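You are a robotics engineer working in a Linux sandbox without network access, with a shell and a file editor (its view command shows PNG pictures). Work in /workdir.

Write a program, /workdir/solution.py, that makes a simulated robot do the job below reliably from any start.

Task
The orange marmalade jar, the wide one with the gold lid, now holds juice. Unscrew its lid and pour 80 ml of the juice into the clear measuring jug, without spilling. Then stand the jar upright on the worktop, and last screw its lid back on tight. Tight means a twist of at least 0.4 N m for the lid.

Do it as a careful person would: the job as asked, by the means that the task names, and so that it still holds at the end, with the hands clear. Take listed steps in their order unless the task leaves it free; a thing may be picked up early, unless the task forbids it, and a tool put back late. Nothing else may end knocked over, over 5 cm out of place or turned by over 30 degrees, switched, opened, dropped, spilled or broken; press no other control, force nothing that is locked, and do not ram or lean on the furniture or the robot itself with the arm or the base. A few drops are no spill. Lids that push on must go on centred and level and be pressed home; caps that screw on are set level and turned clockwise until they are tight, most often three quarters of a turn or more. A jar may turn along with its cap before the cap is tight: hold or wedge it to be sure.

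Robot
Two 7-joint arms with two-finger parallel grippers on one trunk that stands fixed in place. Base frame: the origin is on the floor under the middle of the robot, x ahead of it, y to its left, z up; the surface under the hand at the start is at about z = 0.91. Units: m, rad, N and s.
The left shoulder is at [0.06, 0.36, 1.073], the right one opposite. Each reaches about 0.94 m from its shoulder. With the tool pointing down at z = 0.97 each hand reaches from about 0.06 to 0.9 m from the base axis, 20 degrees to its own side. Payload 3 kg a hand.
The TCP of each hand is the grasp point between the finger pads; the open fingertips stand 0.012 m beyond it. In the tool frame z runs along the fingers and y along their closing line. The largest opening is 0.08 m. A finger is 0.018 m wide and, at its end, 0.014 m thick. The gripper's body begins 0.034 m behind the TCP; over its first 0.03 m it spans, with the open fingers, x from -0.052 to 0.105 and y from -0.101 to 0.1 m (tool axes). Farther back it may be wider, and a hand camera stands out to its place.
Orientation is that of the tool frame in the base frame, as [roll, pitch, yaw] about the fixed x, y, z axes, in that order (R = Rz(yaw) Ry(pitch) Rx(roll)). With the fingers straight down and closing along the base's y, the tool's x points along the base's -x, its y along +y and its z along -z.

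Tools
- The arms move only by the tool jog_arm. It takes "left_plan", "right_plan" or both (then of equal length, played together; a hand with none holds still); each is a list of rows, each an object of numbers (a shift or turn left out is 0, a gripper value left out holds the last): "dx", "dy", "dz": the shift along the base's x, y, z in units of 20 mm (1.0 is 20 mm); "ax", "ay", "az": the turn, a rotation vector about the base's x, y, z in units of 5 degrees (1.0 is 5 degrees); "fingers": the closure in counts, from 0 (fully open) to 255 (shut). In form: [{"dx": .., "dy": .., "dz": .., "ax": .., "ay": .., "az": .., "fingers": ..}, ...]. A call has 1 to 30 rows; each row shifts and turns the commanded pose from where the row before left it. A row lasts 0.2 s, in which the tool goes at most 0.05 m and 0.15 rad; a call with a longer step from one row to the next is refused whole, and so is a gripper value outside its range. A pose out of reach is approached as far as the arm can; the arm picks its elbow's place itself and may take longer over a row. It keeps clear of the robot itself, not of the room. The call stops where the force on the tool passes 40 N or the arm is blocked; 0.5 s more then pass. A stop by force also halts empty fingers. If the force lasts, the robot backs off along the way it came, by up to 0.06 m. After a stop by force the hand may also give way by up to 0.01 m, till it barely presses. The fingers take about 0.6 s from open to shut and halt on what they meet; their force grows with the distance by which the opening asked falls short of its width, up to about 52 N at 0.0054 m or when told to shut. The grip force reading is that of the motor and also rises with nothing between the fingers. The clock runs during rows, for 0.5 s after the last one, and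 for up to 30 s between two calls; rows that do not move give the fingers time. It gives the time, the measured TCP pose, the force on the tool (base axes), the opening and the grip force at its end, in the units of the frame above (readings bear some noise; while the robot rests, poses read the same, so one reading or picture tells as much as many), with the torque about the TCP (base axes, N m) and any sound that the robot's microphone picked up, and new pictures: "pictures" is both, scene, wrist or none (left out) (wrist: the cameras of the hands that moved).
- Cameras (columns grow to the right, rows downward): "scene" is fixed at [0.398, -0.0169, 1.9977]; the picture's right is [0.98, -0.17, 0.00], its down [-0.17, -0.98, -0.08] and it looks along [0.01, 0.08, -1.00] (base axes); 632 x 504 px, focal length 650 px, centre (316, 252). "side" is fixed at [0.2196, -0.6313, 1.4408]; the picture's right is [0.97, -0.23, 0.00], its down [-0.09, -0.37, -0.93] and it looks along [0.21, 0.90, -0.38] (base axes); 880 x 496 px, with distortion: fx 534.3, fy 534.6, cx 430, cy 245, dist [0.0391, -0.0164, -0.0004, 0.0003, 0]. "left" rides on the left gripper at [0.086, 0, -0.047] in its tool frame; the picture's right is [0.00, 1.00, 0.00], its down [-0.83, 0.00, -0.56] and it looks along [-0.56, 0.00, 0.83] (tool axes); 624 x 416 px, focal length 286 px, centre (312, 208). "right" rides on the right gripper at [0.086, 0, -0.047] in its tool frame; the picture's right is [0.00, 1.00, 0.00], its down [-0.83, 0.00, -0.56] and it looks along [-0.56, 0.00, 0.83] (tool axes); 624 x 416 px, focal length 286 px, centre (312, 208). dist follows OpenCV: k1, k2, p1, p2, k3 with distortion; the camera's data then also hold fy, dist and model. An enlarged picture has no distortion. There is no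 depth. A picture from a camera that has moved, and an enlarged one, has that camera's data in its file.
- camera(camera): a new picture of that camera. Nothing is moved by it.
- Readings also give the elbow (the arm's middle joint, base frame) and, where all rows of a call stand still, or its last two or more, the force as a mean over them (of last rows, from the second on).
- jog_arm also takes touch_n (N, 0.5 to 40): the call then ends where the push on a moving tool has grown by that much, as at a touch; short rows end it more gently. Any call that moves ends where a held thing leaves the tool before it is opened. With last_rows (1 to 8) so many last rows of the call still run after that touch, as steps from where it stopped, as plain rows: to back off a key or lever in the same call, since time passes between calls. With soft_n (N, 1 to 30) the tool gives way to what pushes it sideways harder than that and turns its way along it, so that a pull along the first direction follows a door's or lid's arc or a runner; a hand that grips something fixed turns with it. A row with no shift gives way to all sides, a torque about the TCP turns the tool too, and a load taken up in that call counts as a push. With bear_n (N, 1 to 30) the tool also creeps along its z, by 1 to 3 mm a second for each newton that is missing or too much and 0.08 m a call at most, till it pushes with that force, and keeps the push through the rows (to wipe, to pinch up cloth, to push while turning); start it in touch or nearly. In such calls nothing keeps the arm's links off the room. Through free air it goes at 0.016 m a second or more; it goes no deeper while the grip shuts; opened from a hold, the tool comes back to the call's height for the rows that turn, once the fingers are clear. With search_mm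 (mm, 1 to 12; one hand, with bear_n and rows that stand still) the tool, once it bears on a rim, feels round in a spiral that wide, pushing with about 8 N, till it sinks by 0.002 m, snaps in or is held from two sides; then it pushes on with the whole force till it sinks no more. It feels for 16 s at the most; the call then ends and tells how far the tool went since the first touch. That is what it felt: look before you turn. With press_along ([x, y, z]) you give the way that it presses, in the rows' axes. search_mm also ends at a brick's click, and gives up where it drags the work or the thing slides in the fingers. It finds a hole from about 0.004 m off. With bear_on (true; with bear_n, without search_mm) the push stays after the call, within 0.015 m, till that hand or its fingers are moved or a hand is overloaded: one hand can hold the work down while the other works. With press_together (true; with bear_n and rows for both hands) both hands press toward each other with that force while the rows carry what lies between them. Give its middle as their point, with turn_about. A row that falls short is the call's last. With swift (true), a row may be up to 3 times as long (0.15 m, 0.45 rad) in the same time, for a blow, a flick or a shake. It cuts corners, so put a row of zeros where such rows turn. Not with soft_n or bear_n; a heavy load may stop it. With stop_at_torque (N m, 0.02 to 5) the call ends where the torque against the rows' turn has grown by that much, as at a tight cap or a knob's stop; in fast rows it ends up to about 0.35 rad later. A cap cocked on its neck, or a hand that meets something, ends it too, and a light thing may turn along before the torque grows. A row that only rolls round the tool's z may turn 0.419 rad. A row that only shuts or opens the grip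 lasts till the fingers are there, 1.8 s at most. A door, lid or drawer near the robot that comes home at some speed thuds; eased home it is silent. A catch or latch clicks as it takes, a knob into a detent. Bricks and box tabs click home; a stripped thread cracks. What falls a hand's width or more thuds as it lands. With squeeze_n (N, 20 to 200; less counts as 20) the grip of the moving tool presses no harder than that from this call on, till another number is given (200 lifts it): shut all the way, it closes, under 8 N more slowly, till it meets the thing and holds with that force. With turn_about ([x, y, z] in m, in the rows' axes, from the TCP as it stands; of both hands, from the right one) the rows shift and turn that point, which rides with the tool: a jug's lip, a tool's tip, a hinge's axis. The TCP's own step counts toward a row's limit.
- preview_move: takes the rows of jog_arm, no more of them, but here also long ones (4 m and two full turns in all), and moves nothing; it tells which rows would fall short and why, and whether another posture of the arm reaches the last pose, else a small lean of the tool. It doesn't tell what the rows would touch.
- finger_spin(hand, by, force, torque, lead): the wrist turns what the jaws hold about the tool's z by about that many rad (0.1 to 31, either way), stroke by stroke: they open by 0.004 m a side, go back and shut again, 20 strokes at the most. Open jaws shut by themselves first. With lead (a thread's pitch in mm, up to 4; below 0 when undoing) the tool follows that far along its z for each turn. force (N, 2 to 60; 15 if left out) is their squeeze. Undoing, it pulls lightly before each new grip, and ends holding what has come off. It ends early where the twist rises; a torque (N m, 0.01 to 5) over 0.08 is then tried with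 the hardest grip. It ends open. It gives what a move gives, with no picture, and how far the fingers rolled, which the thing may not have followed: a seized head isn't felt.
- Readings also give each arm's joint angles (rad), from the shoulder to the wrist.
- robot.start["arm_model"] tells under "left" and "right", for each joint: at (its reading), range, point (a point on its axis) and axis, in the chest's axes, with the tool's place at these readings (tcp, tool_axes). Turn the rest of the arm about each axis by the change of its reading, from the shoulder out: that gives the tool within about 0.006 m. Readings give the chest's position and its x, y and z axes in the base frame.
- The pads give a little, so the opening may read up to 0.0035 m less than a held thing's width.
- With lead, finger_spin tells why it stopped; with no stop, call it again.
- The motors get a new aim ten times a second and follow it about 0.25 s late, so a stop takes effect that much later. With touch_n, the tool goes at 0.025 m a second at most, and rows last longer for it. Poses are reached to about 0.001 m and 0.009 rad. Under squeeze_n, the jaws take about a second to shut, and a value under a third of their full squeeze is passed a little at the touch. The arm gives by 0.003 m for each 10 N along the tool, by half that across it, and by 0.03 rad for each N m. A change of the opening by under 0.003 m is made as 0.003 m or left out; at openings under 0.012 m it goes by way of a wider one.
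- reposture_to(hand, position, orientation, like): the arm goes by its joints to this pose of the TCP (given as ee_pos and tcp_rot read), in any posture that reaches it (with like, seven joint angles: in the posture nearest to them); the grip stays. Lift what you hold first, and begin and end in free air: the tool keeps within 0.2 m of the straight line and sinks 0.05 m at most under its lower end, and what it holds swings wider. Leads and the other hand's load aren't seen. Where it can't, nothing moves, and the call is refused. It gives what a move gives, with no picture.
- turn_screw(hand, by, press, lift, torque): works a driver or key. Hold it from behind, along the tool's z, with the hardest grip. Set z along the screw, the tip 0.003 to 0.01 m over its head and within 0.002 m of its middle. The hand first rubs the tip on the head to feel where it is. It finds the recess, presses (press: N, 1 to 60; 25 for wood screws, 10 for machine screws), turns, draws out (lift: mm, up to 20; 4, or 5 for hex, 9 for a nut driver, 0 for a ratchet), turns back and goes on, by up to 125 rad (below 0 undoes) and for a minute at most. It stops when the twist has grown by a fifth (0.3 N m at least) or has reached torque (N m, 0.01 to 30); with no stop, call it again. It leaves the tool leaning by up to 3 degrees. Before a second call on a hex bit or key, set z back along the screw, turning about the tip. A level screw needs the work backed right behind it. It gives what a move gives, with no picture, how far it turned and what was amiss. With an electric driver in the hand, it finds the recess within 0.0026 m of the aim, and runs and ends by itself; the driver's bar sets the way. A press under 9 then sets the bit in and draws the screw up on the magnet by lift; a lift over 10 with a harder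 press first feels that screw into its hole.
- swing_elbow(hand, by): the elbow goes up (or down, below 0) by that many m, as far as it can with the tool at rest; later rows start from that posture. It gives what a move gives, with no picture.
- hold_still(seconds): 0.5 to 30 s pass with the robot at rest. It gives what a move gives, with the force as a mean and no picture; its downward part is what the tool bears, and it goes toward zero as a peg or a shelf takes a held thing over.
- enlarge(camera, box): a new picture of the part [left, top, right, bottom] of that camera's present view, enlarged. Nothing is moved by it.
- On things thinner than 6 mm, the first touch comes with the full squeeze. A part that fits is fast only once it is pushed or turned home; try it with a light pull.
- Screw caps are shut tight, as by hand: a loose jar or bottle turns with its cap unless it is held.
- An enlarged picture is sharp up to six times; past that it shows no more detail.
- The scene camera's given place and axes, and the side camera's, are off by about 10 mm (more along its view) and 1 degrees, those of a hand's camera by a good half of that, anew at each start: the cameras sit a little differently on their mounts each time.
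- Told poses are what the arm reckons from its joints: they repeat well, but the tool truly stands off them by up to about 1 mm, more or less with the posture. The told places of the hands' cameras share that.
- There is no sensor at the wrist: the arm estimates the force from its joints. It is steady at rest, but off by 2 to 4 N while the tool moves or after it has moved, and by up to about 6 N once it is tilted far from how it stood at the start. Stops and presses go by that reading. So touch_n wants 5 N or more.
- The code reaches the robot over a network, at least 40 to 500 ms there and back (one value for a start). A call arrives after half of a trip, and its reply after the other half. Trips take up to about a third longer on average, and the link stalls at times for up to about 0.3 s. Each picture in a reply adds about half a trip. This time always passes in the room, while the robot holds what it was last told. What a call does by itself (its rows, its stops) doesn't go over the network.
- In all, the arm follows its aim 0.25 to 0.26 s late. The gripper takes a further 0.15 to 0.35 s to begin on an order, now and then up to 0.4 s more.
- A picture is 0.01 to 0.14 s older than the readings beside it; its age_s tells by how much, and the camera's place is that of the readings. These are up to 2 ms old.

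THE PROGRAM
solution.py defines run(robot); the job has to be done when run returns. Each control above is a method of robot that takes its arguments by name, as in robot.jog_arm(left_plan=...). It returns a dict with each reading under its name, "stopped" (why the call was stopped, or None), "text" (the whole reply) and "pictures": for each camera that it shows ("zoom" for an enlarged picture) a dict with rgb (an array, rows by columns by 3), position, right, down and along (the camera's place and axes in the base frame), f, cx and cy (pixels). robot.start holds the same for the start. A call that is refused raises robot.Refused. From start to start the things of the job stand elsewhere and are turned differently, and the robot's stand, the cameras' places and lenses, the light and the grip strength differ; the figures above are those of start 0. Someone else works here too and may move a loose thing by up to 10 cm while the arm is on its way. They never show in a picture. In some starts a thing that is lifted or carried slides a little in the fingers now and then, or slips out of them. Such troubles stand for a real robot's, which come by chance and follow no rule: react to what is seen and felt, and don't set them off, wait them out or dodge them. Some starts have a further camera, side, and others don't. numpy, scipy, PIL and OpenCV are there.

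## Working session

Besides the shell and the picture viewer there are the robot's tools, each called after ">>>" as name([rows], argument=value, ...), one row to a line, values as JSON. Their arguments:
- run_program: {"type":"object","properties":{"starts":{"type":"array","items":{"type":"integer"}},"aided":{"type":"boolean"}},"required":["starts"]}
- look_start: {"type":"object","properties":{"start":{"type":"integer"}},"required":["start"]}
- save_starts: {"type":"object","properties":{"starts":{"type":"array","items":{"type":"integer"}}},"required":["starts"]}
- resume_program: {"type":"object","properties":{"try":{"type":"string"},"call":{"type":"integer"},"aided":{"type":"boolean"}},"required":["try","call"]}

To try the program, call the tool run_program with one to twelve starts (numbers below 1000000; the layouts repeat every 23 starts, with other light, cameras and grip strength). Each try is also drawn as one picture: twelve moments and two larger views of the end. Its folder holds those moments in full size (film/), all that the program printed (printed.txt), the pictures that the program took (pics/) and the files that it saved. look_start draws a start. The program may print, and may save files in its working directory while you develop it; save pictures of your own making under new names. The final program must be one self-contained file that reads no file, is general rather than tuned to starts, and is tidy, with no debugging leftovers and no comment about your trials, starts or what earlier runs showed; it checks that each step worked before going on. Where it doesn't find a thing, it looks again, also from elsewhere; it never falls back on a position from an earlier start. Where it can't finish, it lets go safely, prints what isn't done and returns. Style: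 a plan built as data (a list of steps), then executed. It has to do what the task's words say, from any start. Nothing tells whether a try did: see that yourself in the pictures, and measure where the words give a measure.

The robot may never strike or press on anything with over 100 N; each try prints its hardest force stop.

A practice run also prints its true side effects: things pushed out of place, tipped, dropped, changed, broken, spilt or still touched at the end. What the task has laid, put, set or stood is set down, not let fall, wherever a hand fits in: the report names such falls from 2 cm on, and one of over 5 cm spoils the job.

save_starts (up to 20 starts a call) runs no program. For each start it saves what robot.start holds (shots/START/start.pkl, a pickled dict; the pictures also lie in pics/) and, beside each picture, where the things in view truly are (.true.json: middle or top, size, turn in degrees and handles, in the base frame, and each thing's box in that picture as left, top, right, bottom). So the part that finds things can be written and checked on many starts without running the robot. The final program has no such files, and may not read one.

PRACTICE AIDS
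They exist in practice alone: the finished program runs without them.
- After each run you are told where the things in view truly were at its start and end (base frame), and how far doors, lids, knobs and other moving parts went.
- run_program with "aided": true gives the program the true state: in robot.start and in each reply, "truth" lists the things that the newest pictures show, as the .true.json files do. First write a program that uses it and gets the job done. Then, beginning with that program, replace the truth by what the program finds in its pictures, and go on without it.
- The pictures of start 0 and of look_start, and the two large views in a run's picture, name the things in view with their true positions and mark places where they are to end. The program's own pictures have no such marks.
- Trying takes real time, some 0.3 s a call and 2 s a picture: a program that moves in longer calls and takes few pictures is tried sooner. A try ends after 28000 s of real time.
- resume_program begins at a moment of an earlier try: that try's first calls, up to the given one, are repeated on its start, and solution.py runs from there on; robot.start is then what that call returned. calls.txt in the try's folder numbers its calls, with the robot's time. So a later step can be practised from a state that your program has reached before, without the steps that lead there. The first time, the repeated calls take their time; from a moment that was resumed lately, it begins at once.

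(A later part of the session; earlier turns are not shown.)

```bash
cd /workdir; cat src/a_head.py src/b_vision.py
```

```text
"""Unscrew the marmalade jar, pour 80 ml into the measuring jug, stand the jar down and shut it.

The left hand holds the jar from the side and pours; the right hand works the lid from above.
Everything is found with the hand cameras, whose mounts are first measured from the finger pads.
"""
import math
import warnings

import cv2
import numpy as np
from scipy import ndimage
from scipy.optimize import least_squares
from scipy.spatial.transform import Rotation

warnings.filterwarnings('ignore', 'Gimbal lock')

WANTED_ML = 80.0
TIGHT_NM = 0.4

# Sizes of the things, in m. Heights count from the worktop.
WORKTOP = 0.91
JAR_RADIUS, JAR_HEIGHT, SHUT_HEIGHT = 0.036, 0.103, 0.106
LID_HEIGHT = 0.014
LID_RINGS = ((0.0295, -0.003), (0.0303, -0.0138), (0.027, -0.0002))   # radius, and height from the lid's top
RIM_RADIUS, RIM_BEAD = 0.0262, 0.001     # the jar's rim is a ring of glass with a round section
BORE = ((0.0, 0.013, 0.026, 0.097, 0.099), (0.0252, 0.0252, 0.0338, 0.0338, 0.032))   # depth under the rim, radius
JUG_RIM, JUG_FOOT, JUG_HEIGHT, JUG_WITH_HANDLE = 0.059, 0.045, 0.145, 0.103
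CLUTTER_HEIGHT = 0.125

UP = np.array([0.0, 0.0, 1.0])
LEVEL = np.array([[0.0, 0.0, 1.0], [0.0, -1.0, 0.0], [1.0, 0.0, 0.0]])   # tool axes, fingers ahead, camera on top


class Trouble(Exception):
    """A step did not work."""


# ---------------------------------------------------------------- geometry

def turned(vector):
    return Rotation.from_rotvec(vector).as_matrix()


def turn_between(first, second):
    """The rotation vector, in base axes, that takes the first axes to the second."""
    return Rotation.from_matrix(second @ np.swapaxes(first, -1, -2)).as_rotvec()


def level_tool(yaw, pitch=0.0):
    """Tool axes with the fingers along yaw, dipped by pitch, and the camera on top."""
    yaw, pitch = (np.asarray(a, float)[..., None] for a in (yaw, pitch))
    return turned(yaw * UP) @ turned(pitch * [0, 1, 0]) @ LEVEL


def down_tool(yaw, lean=0.0):
    """Tool axes with the fingers down and the camera looking towards yaw."""
    return level_tool(np.add(yaw, math.pi), math.pi / 2 - lean)


def heading(yaw):
    return np.stack([np.cos(yaw), np.sin(yaw), np.zeros_like(yaw)], -1)


def above(spot, height):
    """The point at a height over a spot (x, y) of the worktop."""
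    spot = np.asarray(spot, float)[..., :2]
    return np.concatenate([spot, np.full_like(spot[..., :1], WORKTOP + height)], -1)


def ring(radius, height=0.0, count=72):
    return radius * heading(np.arange(count) * 2 * math.pi / count) + height * UP


def length(vectors):
    return np.linalg.norm(vectors, axis=-1)



def juice_below(drop, tilt):
    """The ml in a jar at that tilt whose surface lies by drop lower than the middle of the rim."""
    step = BORE[0][-1] / 1000
    depth = (np.arange(1000) + 0.5) * step
    radius = np.interp(depth, *BORE)
    chord = np.clip((drop - depth * math.cos(tilt)) / (radius * max(math.sin(tilt), 1e-6)), -1, 1)
    return 1e6 * step * np.sum(radius ** 2 * (np.arccos(chord) - chord * np.sqrt(1 - chord ** 2)))


def tilt_that_keeps(ml):
    """The tilt at which so much juice stays in the jar, level with its lip."""
    tilts = np.radians(np.arange(100.0, 10.0, -1.0))
    return float(np.interp(ml, [juice_below(RIM_RADIUS * math.sin(tilt), tilt) for tilt in tilts], tilts))

# ---------------------------------------------------------------- pictures

CAMERA_AT = np.array([0.086, 0.0, -0.0473])
CAMERA_AXES = Rotation.from_matrix([[0, -0.827, -0.562], [1, 0, 0], [0, -0.562, 0.827]]).as_matrix()
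CELL = 0.002
DBG = []
CELLS = np.dstack(np.meshgrid(np.arange(0.1, 0.9, CELL), np.arange(-0.6, 0.8, CELL), indexing='ij'))


class View:
    """A picture of a hand's camera, with the tool's pose and the error of the camera's mount."""

    def __init__(self, picture, tcp, tool, mount):
        self.rgb = picture['rgb'].astype(np.float32)
        self.grey = np.log(self.rgb.mean(axis=2) + 8)
        self.f, self.centre = picture['f'], np.array([picture['cx'], picture['cy']]) - 0.5
        self.tcp, self.tool = tcp, tool
        self.set_mount(mount)

    def set_mount(self, mount):
        self.place = self.tcp + self.tool @ (CAMERA_AT + CAMERA_AXES @ mount[:3])
        self.axes = self.tool @ CAMERA_AXES @ turned(mount[3:])

    def project(self, points):
        seen = (points - self.place) @ self.axes
        return self.f * seen[..., :2] / np.maximum(seen[..., 2:], 1e-3) + self.centre

    def chart(self, image, height):
        """An image of this view as a map of the level at that height."""
        return sample(image, self.project(above(CELLS, height)))

    def balanced(self):
        """Red, green and blue, with the colour cast of the pale surfaces taken out."""
        pixels = self.rgb[::4, ::4].reshape(-1, 3)
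        pale = (pixels.min(axis=1) > 0.7 * pixels.max(axis=1)) & (pixels[:, 1] >= np.median(pixels[:, 1]))
        white = np.median(pixels[pale], axis=0) if pale.any() else np.full(3, 128.0)
        return np.moveaxis(self.rgb / white, 2, 0).astype(np.float32)

    def gold(self):
        """From 0 to 1: yellow, but not as red as the juice; white glints within count too."""
        red, green, blue = self.balanced()
        yellow = (green - blue) / (green + blue + 0.1)
        orange = (red - green) / (green - blue + 0.05).clip(0.05)
        gold = (5 * yellow).clip(0, 1) * (4 * (0.75 - orange)).clip(0, 1)
        return np.maximum(gold, ndimage.binary_erosion(ndimage.binary_fill_holes(gold > 0.5), iterations=2))


def sample(image, pixels):
    """An image's values at an (n x m) array of places; nan outside it."""
    places = np.clip(pixels, -1e4, 1e4).astype(np.float32)
    return cv2.remap(image, places, None, cv2.INTER_LINEAR, borderValue=(np.nan,) * 3)


def blurred(image, sigma):
    return cv2.GaussianBlur(image, (0, 0), sigma)


def edge_scores(image, outlines, reach):
    """For each outline (pixels and normals), how much the image rises across it."""
    pixels, normals = (np.array(part) for part in zip(*outlines))
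    image = blurred(image, 0.5 * reach)
    rise = sample(image, pixels + reach * normals) - sample(image, pixels - reach * normals)
    return np.nan_to_num(rise).clip(-0.2, 0.3).mean(axis=1)


def fit_edges(image, outline, guess, spread, reaches, least):
    """Fit the numbers of a shape so that its outline lies on the image's edges.

    outline(numbers) gives pixels and the normals along which the image rises there. spread tells
    how far the numbers may stray from the guess, reaches how far to look in each round (pixels).
    Returns the numbers and the share of the outline that lies on an edge.
    """
    numbers = guess = np.array(guess, float)
    image = blurred(image, 0.8)
    for reach in reaches:
        pixels, normals = outline(numbers)
        steps = np.arange(-reach - 1, reach + 1.1, 0.5)
        lines = sample(image, pixels[:, None] + steps[:, None] * normals[:, None])
        slope, steps = np.nan_to_num(lines[:, 2:] - lines[:, :-2]), steps[1:-1]
        best = (slope * (1 - 0.5 * (steps / (reach + 1)) ** 2))[:, 1:-1].argmax(axis=1) + 1
        before, peak, after = (slope[np.arange(len(best)), best + k] for k in (-1, 0, 1))
        fine = 0.25 * np.clip((after - before) / np.maximum(2 * peak - before - after, 1e-9), -2, 2)
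        edges, seen = pixels + (steps[best] + fine)[:, None] * normals, peak > least

        def misses(trial):
            return ((outline(trial)[0] - edges) * normals).sum(axis=1)

        def cost(trial):
            miss, soft = misses(trial)[seen], 0.25 * reach
            return np.r_[np.sign(miss) * soft * np.sqrt(np.log1p((miss / soft) ** 2)), (trial - guess) / spread]

        numbers = least_squares(cost, numbers, x_scale=spread, max_nfev=15).x
    return numbers, np.mean(seen & (abs(misses(numbers)) < 0.6 * reach))


def pad_edges(width):
    """Points on the edges of the dark finger pads, the edges' directions, and the ways out."""
    side, tip, root, outer, inner, back = 0.00866, 0.012, -0.00354, 0.00926, -0.00011, 0.00802
    edges = np.array([
        [(side, 0.002, tip), (side, outer - 0.002, tip), (0, 0, 1)],
        [(side, outer, tip - 0.003), (side, outer, root + 0.004), (0, 1, 0)],
        [(side - 0.002, back, root), (0.003 - side, back, root), (0, 1, 0)],
        [(-side, outer - 0.002, root), (-side, 0.002, root), (-1, 0, 0)],
        [(-side, inner, root + 0.001), (-side, inner, root + 0.007), (0, -1, 0)]])
    start, end, out = np.repeat(edges, 8, axis=0).transpose(1, 0, 2)
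    points = start + np.tile(np.linspace(0, 1, 8), 5)[:, None] * (end - start) + [0, width / 2, 0]
    return [np.vstack([part, part * [1, -1, 1]]) for part in (points, end - start, out)]


def measure_mount(picture, width):
    """How a hand's camera sits off its told place (shift and turn), from the open fingers."""
    view = View(picture, np.zeros(3), np.eye(3), np.zeros(6))
    points, along, out = pad_edges(width)

    def outline(mount):
        view.set_mount(mount)
        pixels = view.project(points)
        normals = (view.project(points + 0.01 * along) - pixels)[:, ::-1] * [1, -1]
        side = np.sign(((view.project(points + 1e-4 * out) - pixels) * normals).sum(axis=1))
        return pixels, normals * (side / length(normals))[:, None]

    normals = outline(np.zeros(6))[1]
    slopes = np.dstack(np.gradient(blurred(view.grey, 1.8))[::-1])
    across, deep = np.arange(-0.014, 0.0141, 0.001), np.arange(-0.02, 0.0201, 0.001)
    shifts = np.stack(np.meshgrid(across, across, deep), -1).reshape(-1, 3)
    scores = [np.nan_to_num((sample(slopes, view.project(points - (part @ CAMERA_AXES.T)[:, None]))
                             * normals).sum(axis=2)).clip(-0.03, 0.08).mean(axis=1)
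              for part in np.array_split(shifts, 4)]
    guess = np.r_[shifts[np.concatenate(scores).argmax()], 0, 0, 0]
    return fit_edges(view.grey, outline, guess, np.repeat([0.01, 0.004], 3), (4, 3, 2), 0.04)


def inward_normals(pixels):
    """The unit normals of a closed convex curve, towards its inside."""
    normals = (np.roll(pixels, -1, 0) - np.roll(pixels, 1, 0))[:, ::-1] * [1, -1]
    side = np.sign(((pixels.mean(axis=0) - pixels) * normals).sum(axis=1))
    return normals * (side / np.maximum(length(normals), 1e-9))[:, None]


def lid_outline(view, top, axes=np.eye(3)):
    """The silhouette of the lid with the middle of its top there."""
    rings = np.array([view.project(top + ring(*size) @ axes.T) for size in LID_RINGS])
    normals = inward_normals(rings[0])
    return rings[(rings * normals).sum(axis=2).argmin(axis=0), np.arange(len(normals))], normals


def disc(radius):
    steps = np.arange(-round(radius / CELL), round(radius / CELL) + 1) * CELL
    return (np.hypot(*np.meshgrid(steps, steps)) <= radius).astype(np.float32)


def best_cell(scores):
    index = np.unravel_index(scores.argmax(), scores.shape)
    return CELLS[index], scores[index]


def find_lid(view, height, near=None, within=0.15):
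    """The spot of the gold lid whose top is at that height, with its score; or None."""
    gold = view.gold()
    chart = np.nan_to_num(view.chart(gold, height - 0.004))
    inner, middle, outer = (cv2.filter2D(chart, -1, disc(r) / disc(r).sum()) for r in (0.028, 0.036, 0.046))
    scores = inner - (outer * 0.046 ** 2 - middle * 0.036 ** 2) / (0.046 ** 2 - 0.036 ** 2)
    if near is not None:
        scores[length(CELLS - near[:2]) > within] = 0
    spot, score = best_cell(scores)
    reach = max(4.0, 0.004 * view.f / length(above(spot, height) - view.place))
    spot, share = fit_edges(gold, lambda xy: lid_outline(view, above(xy, height)), spot, np.full(2, 0.01),
                            (reach, 3, 2), 0.06)
    DBG[:] = spot, score, share
    return (spot, score) if score > 0.78 and share > 0.45 else None


def locate_lid(view, guess):
    """The middle of the top of a level lid that is close to the camera and near the guess; or None."""
    top, share = fit_edges(view.gold(), lambda top: lid_outline(view, top), guess, np.full(3, 0.005),
                           (20, 10, 5, 3), 0.06)
    DBG[:] = top, share
    return top if share > 0.5 else None


def rim_outline(view, top, axes):
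    """The edges of the jar's dark rim as seen from behind: the outer one afar, the inner one nearby."""
    out = ring(1.0, count=90)
    sides = np.r_[np.ones(90), -np.ones(90)]
    out, sides = (part[np.r_[out[:, 0] > -0.25, out[:, 0] < -0.2]] for part in (np.vstack([out, out]), sides))
    middle, along = top + RIM_RADIUS * out @ axes.T, np.cross(UP, out) @ axes.T
    across = np.cross(middle - view.place, along)
    pixels = view.project(middle + RIM_BEAD * across * (sides / length(across))[:, None])
    normals = (view.project(middle + 1e-4 * along) - view.project(middle))[:, ::-1] * [1, -1]
    return pixels, normals * (np.sign(((pixels - view.project(middle)) * normals).sum(axis=1)) / length(normals))[:, None]


def jar_pose(tcp, tool, seat):
    """The middle of the rim and the axes of a held jar; seat is (ahead, left, up, pitch) in the hand."""
    return tcp + tool @ LEVEL @ seat[:3], tool @ LEVEL @ turned([0, seat[3], 0])


def find_seat(view, guess):
    """How the open jar sits in the hand (see jar_pose), or None."""
    def outline(seat):
        return rim_outline(view, *jar_pose(view.tcp, view.tool, seat))

    def fit(start):
        return fit_edges(view.grey, outline, start, np.array([0.003, 0.003, 0.003, 0.02]), (8, 5, 4, 3), 0.06)

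    seat, share = fit(guess)
    if share < 0.75:
        ahead, up, pitch = np.meshgrid(np.arange(-0.008, 0.0161, 0.001), np.arange(-0.02, 0.0061, 0.001),
                                       np.arange(-0.2, 0.21, 0.1))
        starts = guess + np.stack([ahead, 0 * ahead, up, pitch], -1).reshape(-1, 4)
        scores = edge_scores(view.grey, map(outline, starts), 2.0)
        seat, share = max([(seat, share)] + [fit(starts[k]) for k in scores.argsort()[-4:]], key=lambda f: f[1])
    return seat if share > 0.62 else None


def juice_outline(view, top, axes, drop):
    """The juice's edge on the jar's far wall, with its surface lying by drop lower than the rim's middle."""
    wall = max(BORE[1]) * heading(np.radians(np.linspace(-45, 45, 45))) @ axes.T
    pixels = view.project(top + wall - (wall[:, 2:] + drop) / axes[2, 2] * axes[:, 2])
    normals = np.gradient(pixels, axis=0)[:, ::-1] * [1, -1]
    return pixels, normals * (np.sign(normals[:, 1]) / length(normals))[:, None]


def measure_juice(view, top, axes):
    """The ml in the held jar, from the juice's edge as seen through the mouth; or None."""
    red, _, blue = view.balanced()
    orange = (red - blue) / (red + blue + 0.1)
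    drops = np.arange(0.02, 0.1, 0.0005)
    scores = edge_scores(orange, (juice_outline(view, top, axes, drop) for drop in drops), 3.0)
    (drop,), share = fit_edges(orange, lambda fit: juice_outline(view, top, axes, fit[0]), [drops[scores.argmax()]],
                               np.array([0.005]), (4, 3), 0.03)
    DBG[:] = drop, share
    return juice_below(drop, math.acos(min(axes[2, 2], 1.0))) if share > 0.7 else None


def ring_scores(chart, radius):
    """For each cell, how clearly a lone circular edge of that radius runs round it."""
    dx, dy = np.gradient(chart)
    power = dx * dx + dy * dy
    if np.isnan(power).all():
        return np.zeros_like(chart)
    scale = np.sqrt(cv2.dilate(np.nan_to_num(power), np.ones((9, 9))) + 20 * np.nanmedian(power) + 1e-9)
    dx, dy = np.nan_to_num(dx) / scale, np.nan_to_num(dy) / scale
    total = 0
    for way in heading(np.arange(64) * math.pi / 32)[:, :2].astype(np.float32):
        edge = (abs(dx * way[0] + dy * way[1]) - 2.5 * abs(dy * way[0] - dx * way[1])).clip(0, 0.5)
        on, beside = ([np.roll(edge, np.round((radius / CELL + off) * way).astype(int), (0, 1)) for off in pair]
                      for pair in ((-0.5, 0.5), (-4, 4)))
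        total += np.maximum(*on) - 0.5 * sum(beside)
    return cv2.dilate(total / 32, np.ones((3, 3)))


def jug_scores(view, hidden=None):
    """For each cell, how clearly the view shows the jug's rim and foot round it; the points' hull is left out."""
    scores = 0
    for height, radius, weight in ((JUG_HEIGHT - 0.001, JUG_RIM, 1.0), (0.002, JUG_FOOT, 0.5)):
        grey = blurred(view.grey, max(0.8, 0.4 * CELL * view.f / (view.place[2] - WORKTOP - height)))
        if hidden is not None:
            cv2.fillConvexPoly(grey, cv2.convexHull(view.project(hidden).clip(-2000, 2000).astype(np.int32)), np.nan)
        scores += weight * ring_scores(view.chart(grey, height), radius)
    return scores


def bare_cells(view):
    """The cells where the view shows the bare worktop: its largest smooth, pale stretch."""
    red, green, blue = (np.log(blurred(part, 1.2) + 0.05) for part in view.balanced())
    rough = np.hypot(*np.gradient(green))
    smooth = (rough < max(0.012, 3.5 * np.median(rough))) & (abs(red - blue) < 0.2) & (green > -0.7)
    smooth = ndimage.binary_opening(smooth, iterations=3)
    labels = ndimage.label(view.chart(smooth.astype(np.float32), 0.0) > 0.5)[0]
    largest = labels == np.bincount(labels[labels > 0], minlength=2).argmax()
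    return ndimage.binary_closing(largest, iterations=3)
```

```bash
cd /workdir; cat src/c_plan.py src/d_arm.py
```

```text
# ---------------------------------------------------------------- arms and room

HOLD_HEIGHT = 0.0565                     # the holder's TCP over the worktop
WORK_DEPTH, POUR_DEPTH = 0.0095, 0.0055  # and short of the jar's axis: clear of the lid hand, or deep and safe
ENTRY_BACK, CARRY_UP = 0.055, 0.17
LID_GRIP = 0.0025                        # the lid hand's TCP over the lid's top
SIGHT_BACK, GAUGE_AHEAD = 0.08, 0.045    # the lip's places for seeing the jug, and the juice without it
STROKE = math.radians(90)                # in a longer one the lid hand would meet the holder's camera
HOLD_POSTURE = np.array([-0.05, 0.15, 0.55, 2.1, -1.7, 1.55, -0.9])
HOLDER_REST = above([0.30, 0.36], 0.59), down_tool(0.0)
OPENER_REST = above([0.38, -0.48], 0.39), down_tool(math.pi / 2)
HAND_BALLS = np.array(
    [(0, y, -0.066, 0.034) for y in (-0.07, -0.035, 0, 0.035, 0.07)]
    + [(0, y, z, 0.014) for y in (-0.05, 0.05) for z in (-0.02, 0.0)]
    + [(-0.033, 0, -0.07, 0.02), (0.06, 0, -0.068, 0.012), (0.09, 0, -0.055, 0.018)])


class Chain:
    """An arm's kinematics, from the model that the robot gives. Postures come in batches (n x 7)."""

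    def __init__(self, start, hand):
        model = start['arm_model'][hand]
        axes, origin = np.array(start['chest axes']).T, np.array(start['chest position'])
        self.at = np.array(model['at'])
        self.low, self.high = np.array(model['range']).T
        self.point = np.array(model['point']) @ axes.T + origin
        self.axis = np.array(model['axis']) @ axes.T
        self.axis /= length(self.axis)[:, None]
        self.tcp = axes @ model['tcp'] + origin
        self.tool = Rotation.from_matrix(axes @ np.array(model['tool_axes']).T).as_matrix()

    def bearing(self, spot):
        """The direction from the shoulder to a spot."""
        return np.arctan2(spot[..., 1] - self.point[0, 1], spot[..., 0] - self.point[0, 0])

    def forward(self, joints):
        """The TCP, the tool's axes, and a point and the direction of each joint's axis."""
        count = len(joints)
        turn, shift = np.tile(np.eye(3), (count, 1, 1)), np.zeros((count, 3))
        points, axes = np.empty((count, 7, 3)), np.empty((count, 7, 3))
        for j in range(7):
            points[:, j], axes[:, j] = turn @ self.point[j] + shift, turn @ self.axis[j]
            turn = turn @ turned(np.outer(joints[:, j] - self.at[j], self.axis[j]))
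            shift = points[:, j] - turn @ self.point[j]
        return turn @ self.tcp + shift, turn @ self.tool, points, axes

    def solve(self, joints, tcp, tool):
        """The postures that the arm takes from these to reach the poses, and their joints' least leeway."""
        for _ in range(40):
            now, axes_now, points, axes = self.forward(joints)
            miss = np.hstack([tcp - now, 0.3 * turn_between(axes_now, tool)])
            size = length(miss)
            if size.max() < 1e-3:
                break
            moves = np.concatenate([np.cross(axes, now[:, None] - points), 0.3 * axes], 2)
            miss *= np.minimum(1, 0.1 / (size + 1e-9))[:, None]
            pull = np.linalg.solve(moves.transpose(0, 2, 1) @ moves + 2e-4 * np.eye(6), miss[..., None])
            joints = np.clip(joints + (moves @ pull)[..., 0], self.low, self.high)
        leeway = np.minimum(joints - self.low, self.high - joints).min(axis=1)
        return joints, np.where(size < 3e-3, leeway, -1.0)

    def balls(self, joints):
        """Balls (x, y, z, radius) that cover the arm's links, and those that cover its hand."""
        tcp, tool, points, axes = self.forward(joints)
        shoulder, upper, elbow, wrist, flange = (points[:, j] for j in (0, 2, 3, 4, 6))
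        fore = axes[:, 4] * np.sign(axes[0, 4] @ (elbow[0] - wrist[0]))
        bulge, along = axes[:, 5], tool[:, :, 2]
        links = [(shoulder + share * (upper - shoulder), 0.07) for share in (0.35, 0.7)]
        links += [(shoulder + side * axes[:, 1], 0.065) for side in (-0.07, 0, 0.07)] + [(shoulder - 0.12 * UP, 0.08)]
        links += [(elbow + side * axes[:, 3], 0.065) for side in (-0.05, 0.05)]
        links += [(wrist + back * fore + out * bulge, radius) for back, out, radius in
                  ((0.33, 0, 0.065), (0.24, 0, 0.06), (0.16, 0.05, 0.045), (0.08, 0.08, 0.045),
                   (0, 0.07, 0.06), (0, 0, 0.055))]
        links += [(flange - back * along, 0.05) for back in (0.115, 0.07, 0.025)]
        links = np.stack([np.c_[centre, np.full(len(tcp), radius)] for centre, radius in links], 1)
        hand = np.tile(HAND_BALLS, (len(tcp), 1, 1))
        hand[..., :3] = tcp[:, None] + HAND_BALLS[:, :3] @ tool.transpose(0, 2, 1)
        return links, hand


def gap_between(first, second):
    apart = length(first[:, :, None, :3] - second[:, None, :, :3])
    return (apart - first[:, :, None, 3] - second[:, None, :, 3]).min(axis=(1, 2))


def holding(spot, yaw, back=0.0, up=0.0):
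    """The holder's pose for a jar at a spot."""
    return above(spot, HOLD_HEIGHT + up) - (WORK_DEPTH + back) * heading(yaw), level_tool(yaw)


def stroke_tool(yaw, share):
    """The lid hand's axes, facing a holder with that yaw, at a share of an anticlockwise stroke."""
    return down_tool(yaw + math.pi + (share - 0.5) * STROKE)


def pouring(jug, yaw, seat, tilt, back=0.0, up=0.0):
    """The holder's pose with the jar at a tilt, its lip over the jug and its foot just above the jug's rim."""
    tool = level_tool(yaw, tilt - seat[3])
    lip = LEVEL @ (seat[:3] + turned([0, seat[3], 0]) @ [RIM_RADIUS, 0, 0])
    foot = JAR_HEIGHT * max(math.cos(tilt), 0) + 0.01 * math.sin(tilt)
    return above(jug, JUG_HEIGHT + 0.012 + foot + up) - back * heading(yaw) - tool @ lip, tool


class Room:
    """What is free on and over the worktop."""

    def __init__(self, bare, jar, jug):
        self.jug = jug
        xs, ys = CELLS[:, 0, 0], CELLS[0, :, 1]
        self.edge = xs[int(np.median(bare.argmax(axis=0)[bare.any(axis=0)]))]
        last = len(ys) - 1 - bare[:, ::-1].argmax(axis=1)
        self.wall = max(ys[int(np.percentile(last[bare.any(axis=1)], 60))], jug[1] + JUG_RIM) + 0.01
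        free = bare | (CELLS[..., 0] < self.edge + 0.012)
        free |= (length(CELLS - jar) < JAR_RADIUS + 0.025) | (length(CELLS - jug) < JUG_WITH_HANDLE)
        self.clutter = ndimage.distance_transform_edt(~ndimage.binary_opening(~free, iterations=2)) * CELL

    def from_clutter(self, spots):
        index = np.moveaxis((spots[..., :2] - CELLS[0, 0]) / CELL, -1, 0)
        return ndimage.map_coordinates(self.clutter, index, order=1, mode='nearest')

    def footing(self, spots):
        """How far the worktop is clear round these spots."""
        return np.min([self.from_clutter(spots), spots[..., 0] - self.edge,
                       length(spots - self.jug) - JUG_WITH_HANDLE], axis=0)

    def clear_way(self, start, ends, radius):
        """Whether a thing can go low over the worktop, straight from a spot to each of the ends."""
        way = start + np.linspace(0, 1, 25)[:, None, None] * (ends - start)
        gaps = np.minimum(self.from_clutter(way), length(way - self.jug) - JUG_WITH_HANDLE) - radius
        return (gaps > np.minimum(gaps[0] - 0.002, 0.02)).all(axis=0)

    def gap(self, balls):
        """The least gap between each set of balls and the things on the worktop or the wall."""
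        height = balls[..., 2] - WORKTOP
        from_jug = (length(balls[..., :2] - self.jug) - JUG_WITH_HANDLE).clip(0)
        gaps = np.min([np.hypot(self.from_clutter(balls), (height - CLUTTER_HEIGHT).clip(0)),
                       np.hypot(from_jug, (height - JUG_HEIGHT).clip(0)), self.wall - balls[..., 1]], axis=0)
        return (gaps - balls[..., 3]).min(axis=-1)

    def ease(self, chain, joints, poses, other=None):
        """Follow the poses from a posture: the postures, and how safe they are (1 is ample, 0 touches)."""
        postures, ease = [], np.inf
        for tcp, tool in poses:
            joints, leeway = chain.solve(joints, tcp, tool)
            links, hand = chain.balls(joints)
            ease = np.minimum(ease, np.minimum(leeway / 0.25, self.gap(np.hstack([links, hand])) / 0.03))
            if other is not None:
                apart = np.minimum(gap_between(links, np.hstack(other)), gap_between(hand, other[0]))
                ease = np.minimum(ease, apart / 0.02)
            postures.append(joints)
        return postures, ease


def spots_round(centre, reach, step):
    offsets = np.arange(-round(reach / step), round(reach / step) + 1) * step
    return centre + np.dstack(np.meshgrid(offsets, offsets)).reshape(-1, 2)


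def plan_station(room, holder, opener, spots, cost):
    """The best of the spots for working on the jar: the spot, the holder's yaw, its posture over it, the ease."""
    skews = np.radians([43, 50, 57, 64, 72, 82, 95])
    spots, cost, skew = np.repeat(spots, len(skews), 0), np.repeat(cost, len(skews)), np.tile(skews, len(spots))
    yaw = holder.bearing(spots) + skew
    seed = HOLD_POSTURE - np.outer(holder.bearing(spots), np.eye(7)[0])
    resting = opener.solve(opener.at[None], *OPENER_REST)[0]
    entry = [holding(spots, yaw, *way) for way in ((ENTRY_BACK, CARRY_UP), (ENTRY_BACK, 0), (0, 0))]
    postures, ease = room.ease(holder, seed, entry, opener.balls(resting))
    strokes = [(above(spots, SHUT_HEIGHT + LID_GRIP), stroke_tool(yaw, share)) for share in (0, 0.5, 1)]
    _, opening = room.ease(opener, np.tile(resting, (len(yaw), 1)), strokes, holder.balls(postures[-1]))
    ease = np.min([ease, opening, (room.footing(spots) - JAR_RADIUS) / 0.025], axis=0)
    best = (ease.clip(None, 1) + 0.05 * ease.clip(0, 2) - cost - 0.1 * abs(skew - skews[3])).argmax()
    return spots[best], yaw[best], postures[0][best], ease[best]



def plan_pour(room, holder, joints, seat, opener_balls):
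    """The holder's best yaw for pouring, coming from a posture with the jar lifted, and the ease."""
    skews = np.radians(np.arange(30, 111, 5))
    yaw = holder.bearing(room.jug) + skews
    poses = [pouring(room.jug, yaw, seat, math.radians(tilt), back, 0.04) for tilt, back in
             ((0, SIGHT_BACK), (45, SIGHT_BACK), (45, 0), (70, 0), (92, 0), (45, 0), (20, -GAUGE_AHEAD))]
    ease = room.ease(holder, np.tile(joints, (len(yaw), 1)), poses, opener_balls)[1]
    best = (ease.clip(None, 1.2) - 0.2 * abs(skews - math.radians(70))).argmax()
    return yaw[best], ease[best]


def plan_lid_place(room, opener, joints, spots, cost, jar, holder_balls):
    """The best of the spots for laying down or picking up the lid: the spot, the lid hand's yaw, the ease."""
    yaws = np.radians(np.arange(30, 211, 15))
    spots, cost, yaw = np.repeat(spots, len(yaws), 0), np.repeat(cost, len(yaws)), np.tile(yaws, len(spots))
    glass = [[[*above(jar, height), JAR_RADIUS + 0.005] for height in (0.025, 0.05, 0.08)]]
    others = np.hstack([*holder_balls, glass])
    poses = [(above(spots, LID_HEIGHT + lift), down_tool(yaw)) for lift in (0.14, 0.07, 0.0)]
    ease = room.ease(opener, np.tile(joints, (len(yaw), 1)), poses, (others, others))[1]
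    best = (ease.clip(None, 1.2) - cost - 0.03 * abs(yaw - math.radians(150))).argmax()
    return spots[best], yaw[best], ease[best]

# ---------------------------------------------------------------- driving an arm

def eased(count):
    """Shares of a way, starting and ending softly."""
    return (1 - np.cos(np.arange(1, count + 1) * math.pi / count)) / 2


class Arm:
    """One arm with its gripper and camera. Both arms share the newest readings."""

    def __init__(self, robot, readings, hand):
        self.robot, self.readings, self.hand = robot, readings, hand
        self.chain = Chain(robot.start, hand)
        self.mount = np.zeros(6)
        self.other = None

    tcp = property(lambda self: self.read('ee_pos'))
    tool = property(lambda self: Rotation.from_euler('xyz', self.read('tcp_rot')).as_matrix())
    joints = property(lambda self: self.read('joint angles'))
    width = property(lambda self: float(self.read('grip_width')))
    force = property(lambda self: self.read('ft_force'))
    twist = property(lambda self: self.read('ft_torque')[2])
    holds = property(lambda self: self.width > 0.05 and self.read('grasp_force') > 15)

    def read(self, name):
        return np.array(self.readings[f'{self.hand}_{name}'], float)

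    def call(self, name, **arguments):
        reply = getattr(self.robot, name)(**arguments)
        self.readings.update(reply)
        return reply

    def jog(self, rows, **options):
        """Play rows; returns why they were stopped, or None."""
        for first in range(0, len(rows), 30):
            stopped = self.call('jog_arm', **{f'{self.hand}_plan': rows[first:first + 30]}, **options)['stopped']
            if stopped:
                return stopped
        return None

    def follow(self, poses, **options):
        """Pass through poses, one for each row; returns why it was stopped, or None."""
        rows, (tcp, tool) = [], (self.tcp, self.tool)
        for next_tcp, next_tool in poses:
            shift, turn = next_tcp - tcp, turn_between(tool, next_tool)
            parts = int(max(length(shift) / 0.048, length(turn) / 0.145)) + 1
            steps = np.r_[shift / 0.02, np.degrees(turn) / 5] / parts
            rows += [dict(zip(('dx', 'dy', 'dz', 'ax', 'ay', 'az'), steps.tolist()))] * parts
            tcp, tool = next_tcp, next_tool
        return self.jog(rows, **options)

    def glide(self, tcp, tool=None, pace=1.0, **options):
        """Go straight to a pose; returns why it was stopped, or None."""
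        shift = tcp - self.tcp
        turn = np.zeros(3) if tool is None else turn_between(self.tool, tool)
        count = math.ceil(max(length(shift) / 0.027, length(turn) / 0.085, 1e-6) / pace) + 1
        return self.follow([(self.tcp + share * shift, turned(share * turn) @ self.tool)
                            for share in eased(count)], **options)

    def go(self, tcp, tool=None, pace=1.0, **options):
        """Go straight to a pose, and make sure of being there."""
        tool = self.tool if tool is None else tool
        shares = eased(8)[:, None]
        way = self.tcp + shares * (tcp - self.tcp), turned(shares * turn_between(self.tool, tool)) @ self.tool
        self.keep_apart(self.chain.solve(np.tile(self.joints, (8, 1)), *way)[0])
        self.confirm(self.glide(tcp, tool, pace, **options), tcp, tool)

    def balls(self):
        return self.chain.balls(self.joints[None])

    def keep_apart(self, postures):
        if gap_between(np.hstack(self.chain.balls(postures)), np.hstack(self.other.balls())).min() < -0.008:
            raise Trouble(f'the {self.hand} arm would meet the other one')

    def confirm(self, stopped, tcp, tool):
        if stopped or length(self.tcp - tcp) > 0.005 or length(turn_between(self.tool, tool)) > 0.04:
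            raise Trouble(f'the {self.hand} hand did not get to {np.round(tcp, 3)} ({stopped or "out of reach"})')

    def pass_through(self, poses):
        """Pass through poses, and make sure of being at the last."""
        self.confirm(self.follow(poses), *poses[-1])

    def swing(self, posture):
        """Go to the pose of a far posture, along the curve that the joints would take."""
        count = math.ceil(abs(posture - self.joints).max() / 0.05) + 1
        postures = self.joints + eased(count)[:, None] * (posture - self.joints)
        self.keep_apart(postures)
        self.pass_through(list(zip(*self.chain.forward(postures)[:2])))

    def grip(self, counts):
        self.jog([{'fingers': counts}])
        return self.width

    def set_down(self, height):
        """Lower what the hand holds till it stands, expecting that with the TCP at a height over the worktop."""
        target = above(self.tcp, height)
        if self.tcp[2] > target[2] + 0.03:
            self.go(target + 0.025 * UP, pace=0.5)
        for _ in range(4):
            before = self.tcp[2]
            stopped = self.glide(target - 0.008 * UP, pace=0.2, touch_n=6)
            if not self.holds or not stopped:
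                break
            if self.tcp[2] < target[2] + 0.003 or self.tcp[2] > before - 0.0015:
                return
        raise Trouble(f'the {self.hand} hand ' + ('found nothing to set its load on' if self.holds else 'lost its load'))

    def rise(self, height):
        """Go straight up to a height over the worktop, unless the TCP is higher."""
        if self.tcp[2] < WORKTOP + height:
            self.go(above(self.tcp, height), pace=0.5)

    def wait(self, seconds):
        self.call('hold_still', seconds=seconds)

    def look(self, box=None):
        if box is None:
            picture = self.call('camera', camera=self.hand)['pictures'][self.hand]
        else:
            picture = self.call('enlarge', camera=self.hand, box=box)['pictures']['zoom']
        return View(picture, self.tcp, self.tool, self.mount)

    def calibrate(self):
        """Measure the camera's mount from the open fingers."""
        picture = self.robot.start['pictures'].get(self.hand)
        for _ in range(3):
            picture = picture or self.call('camera', camera=self.hand)['pictures'][self.hand]
            self.mount, share = measure_mount(picture, self.width)
            if share > 0.55:
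                return
            picture = None
            self.go(self.tcp - [0.0, 0.0, 0.02], turned(0.3 * UP) @ self.tool)
        raise Trouble(f'the {self.hand} camera does not show its fingers')
```

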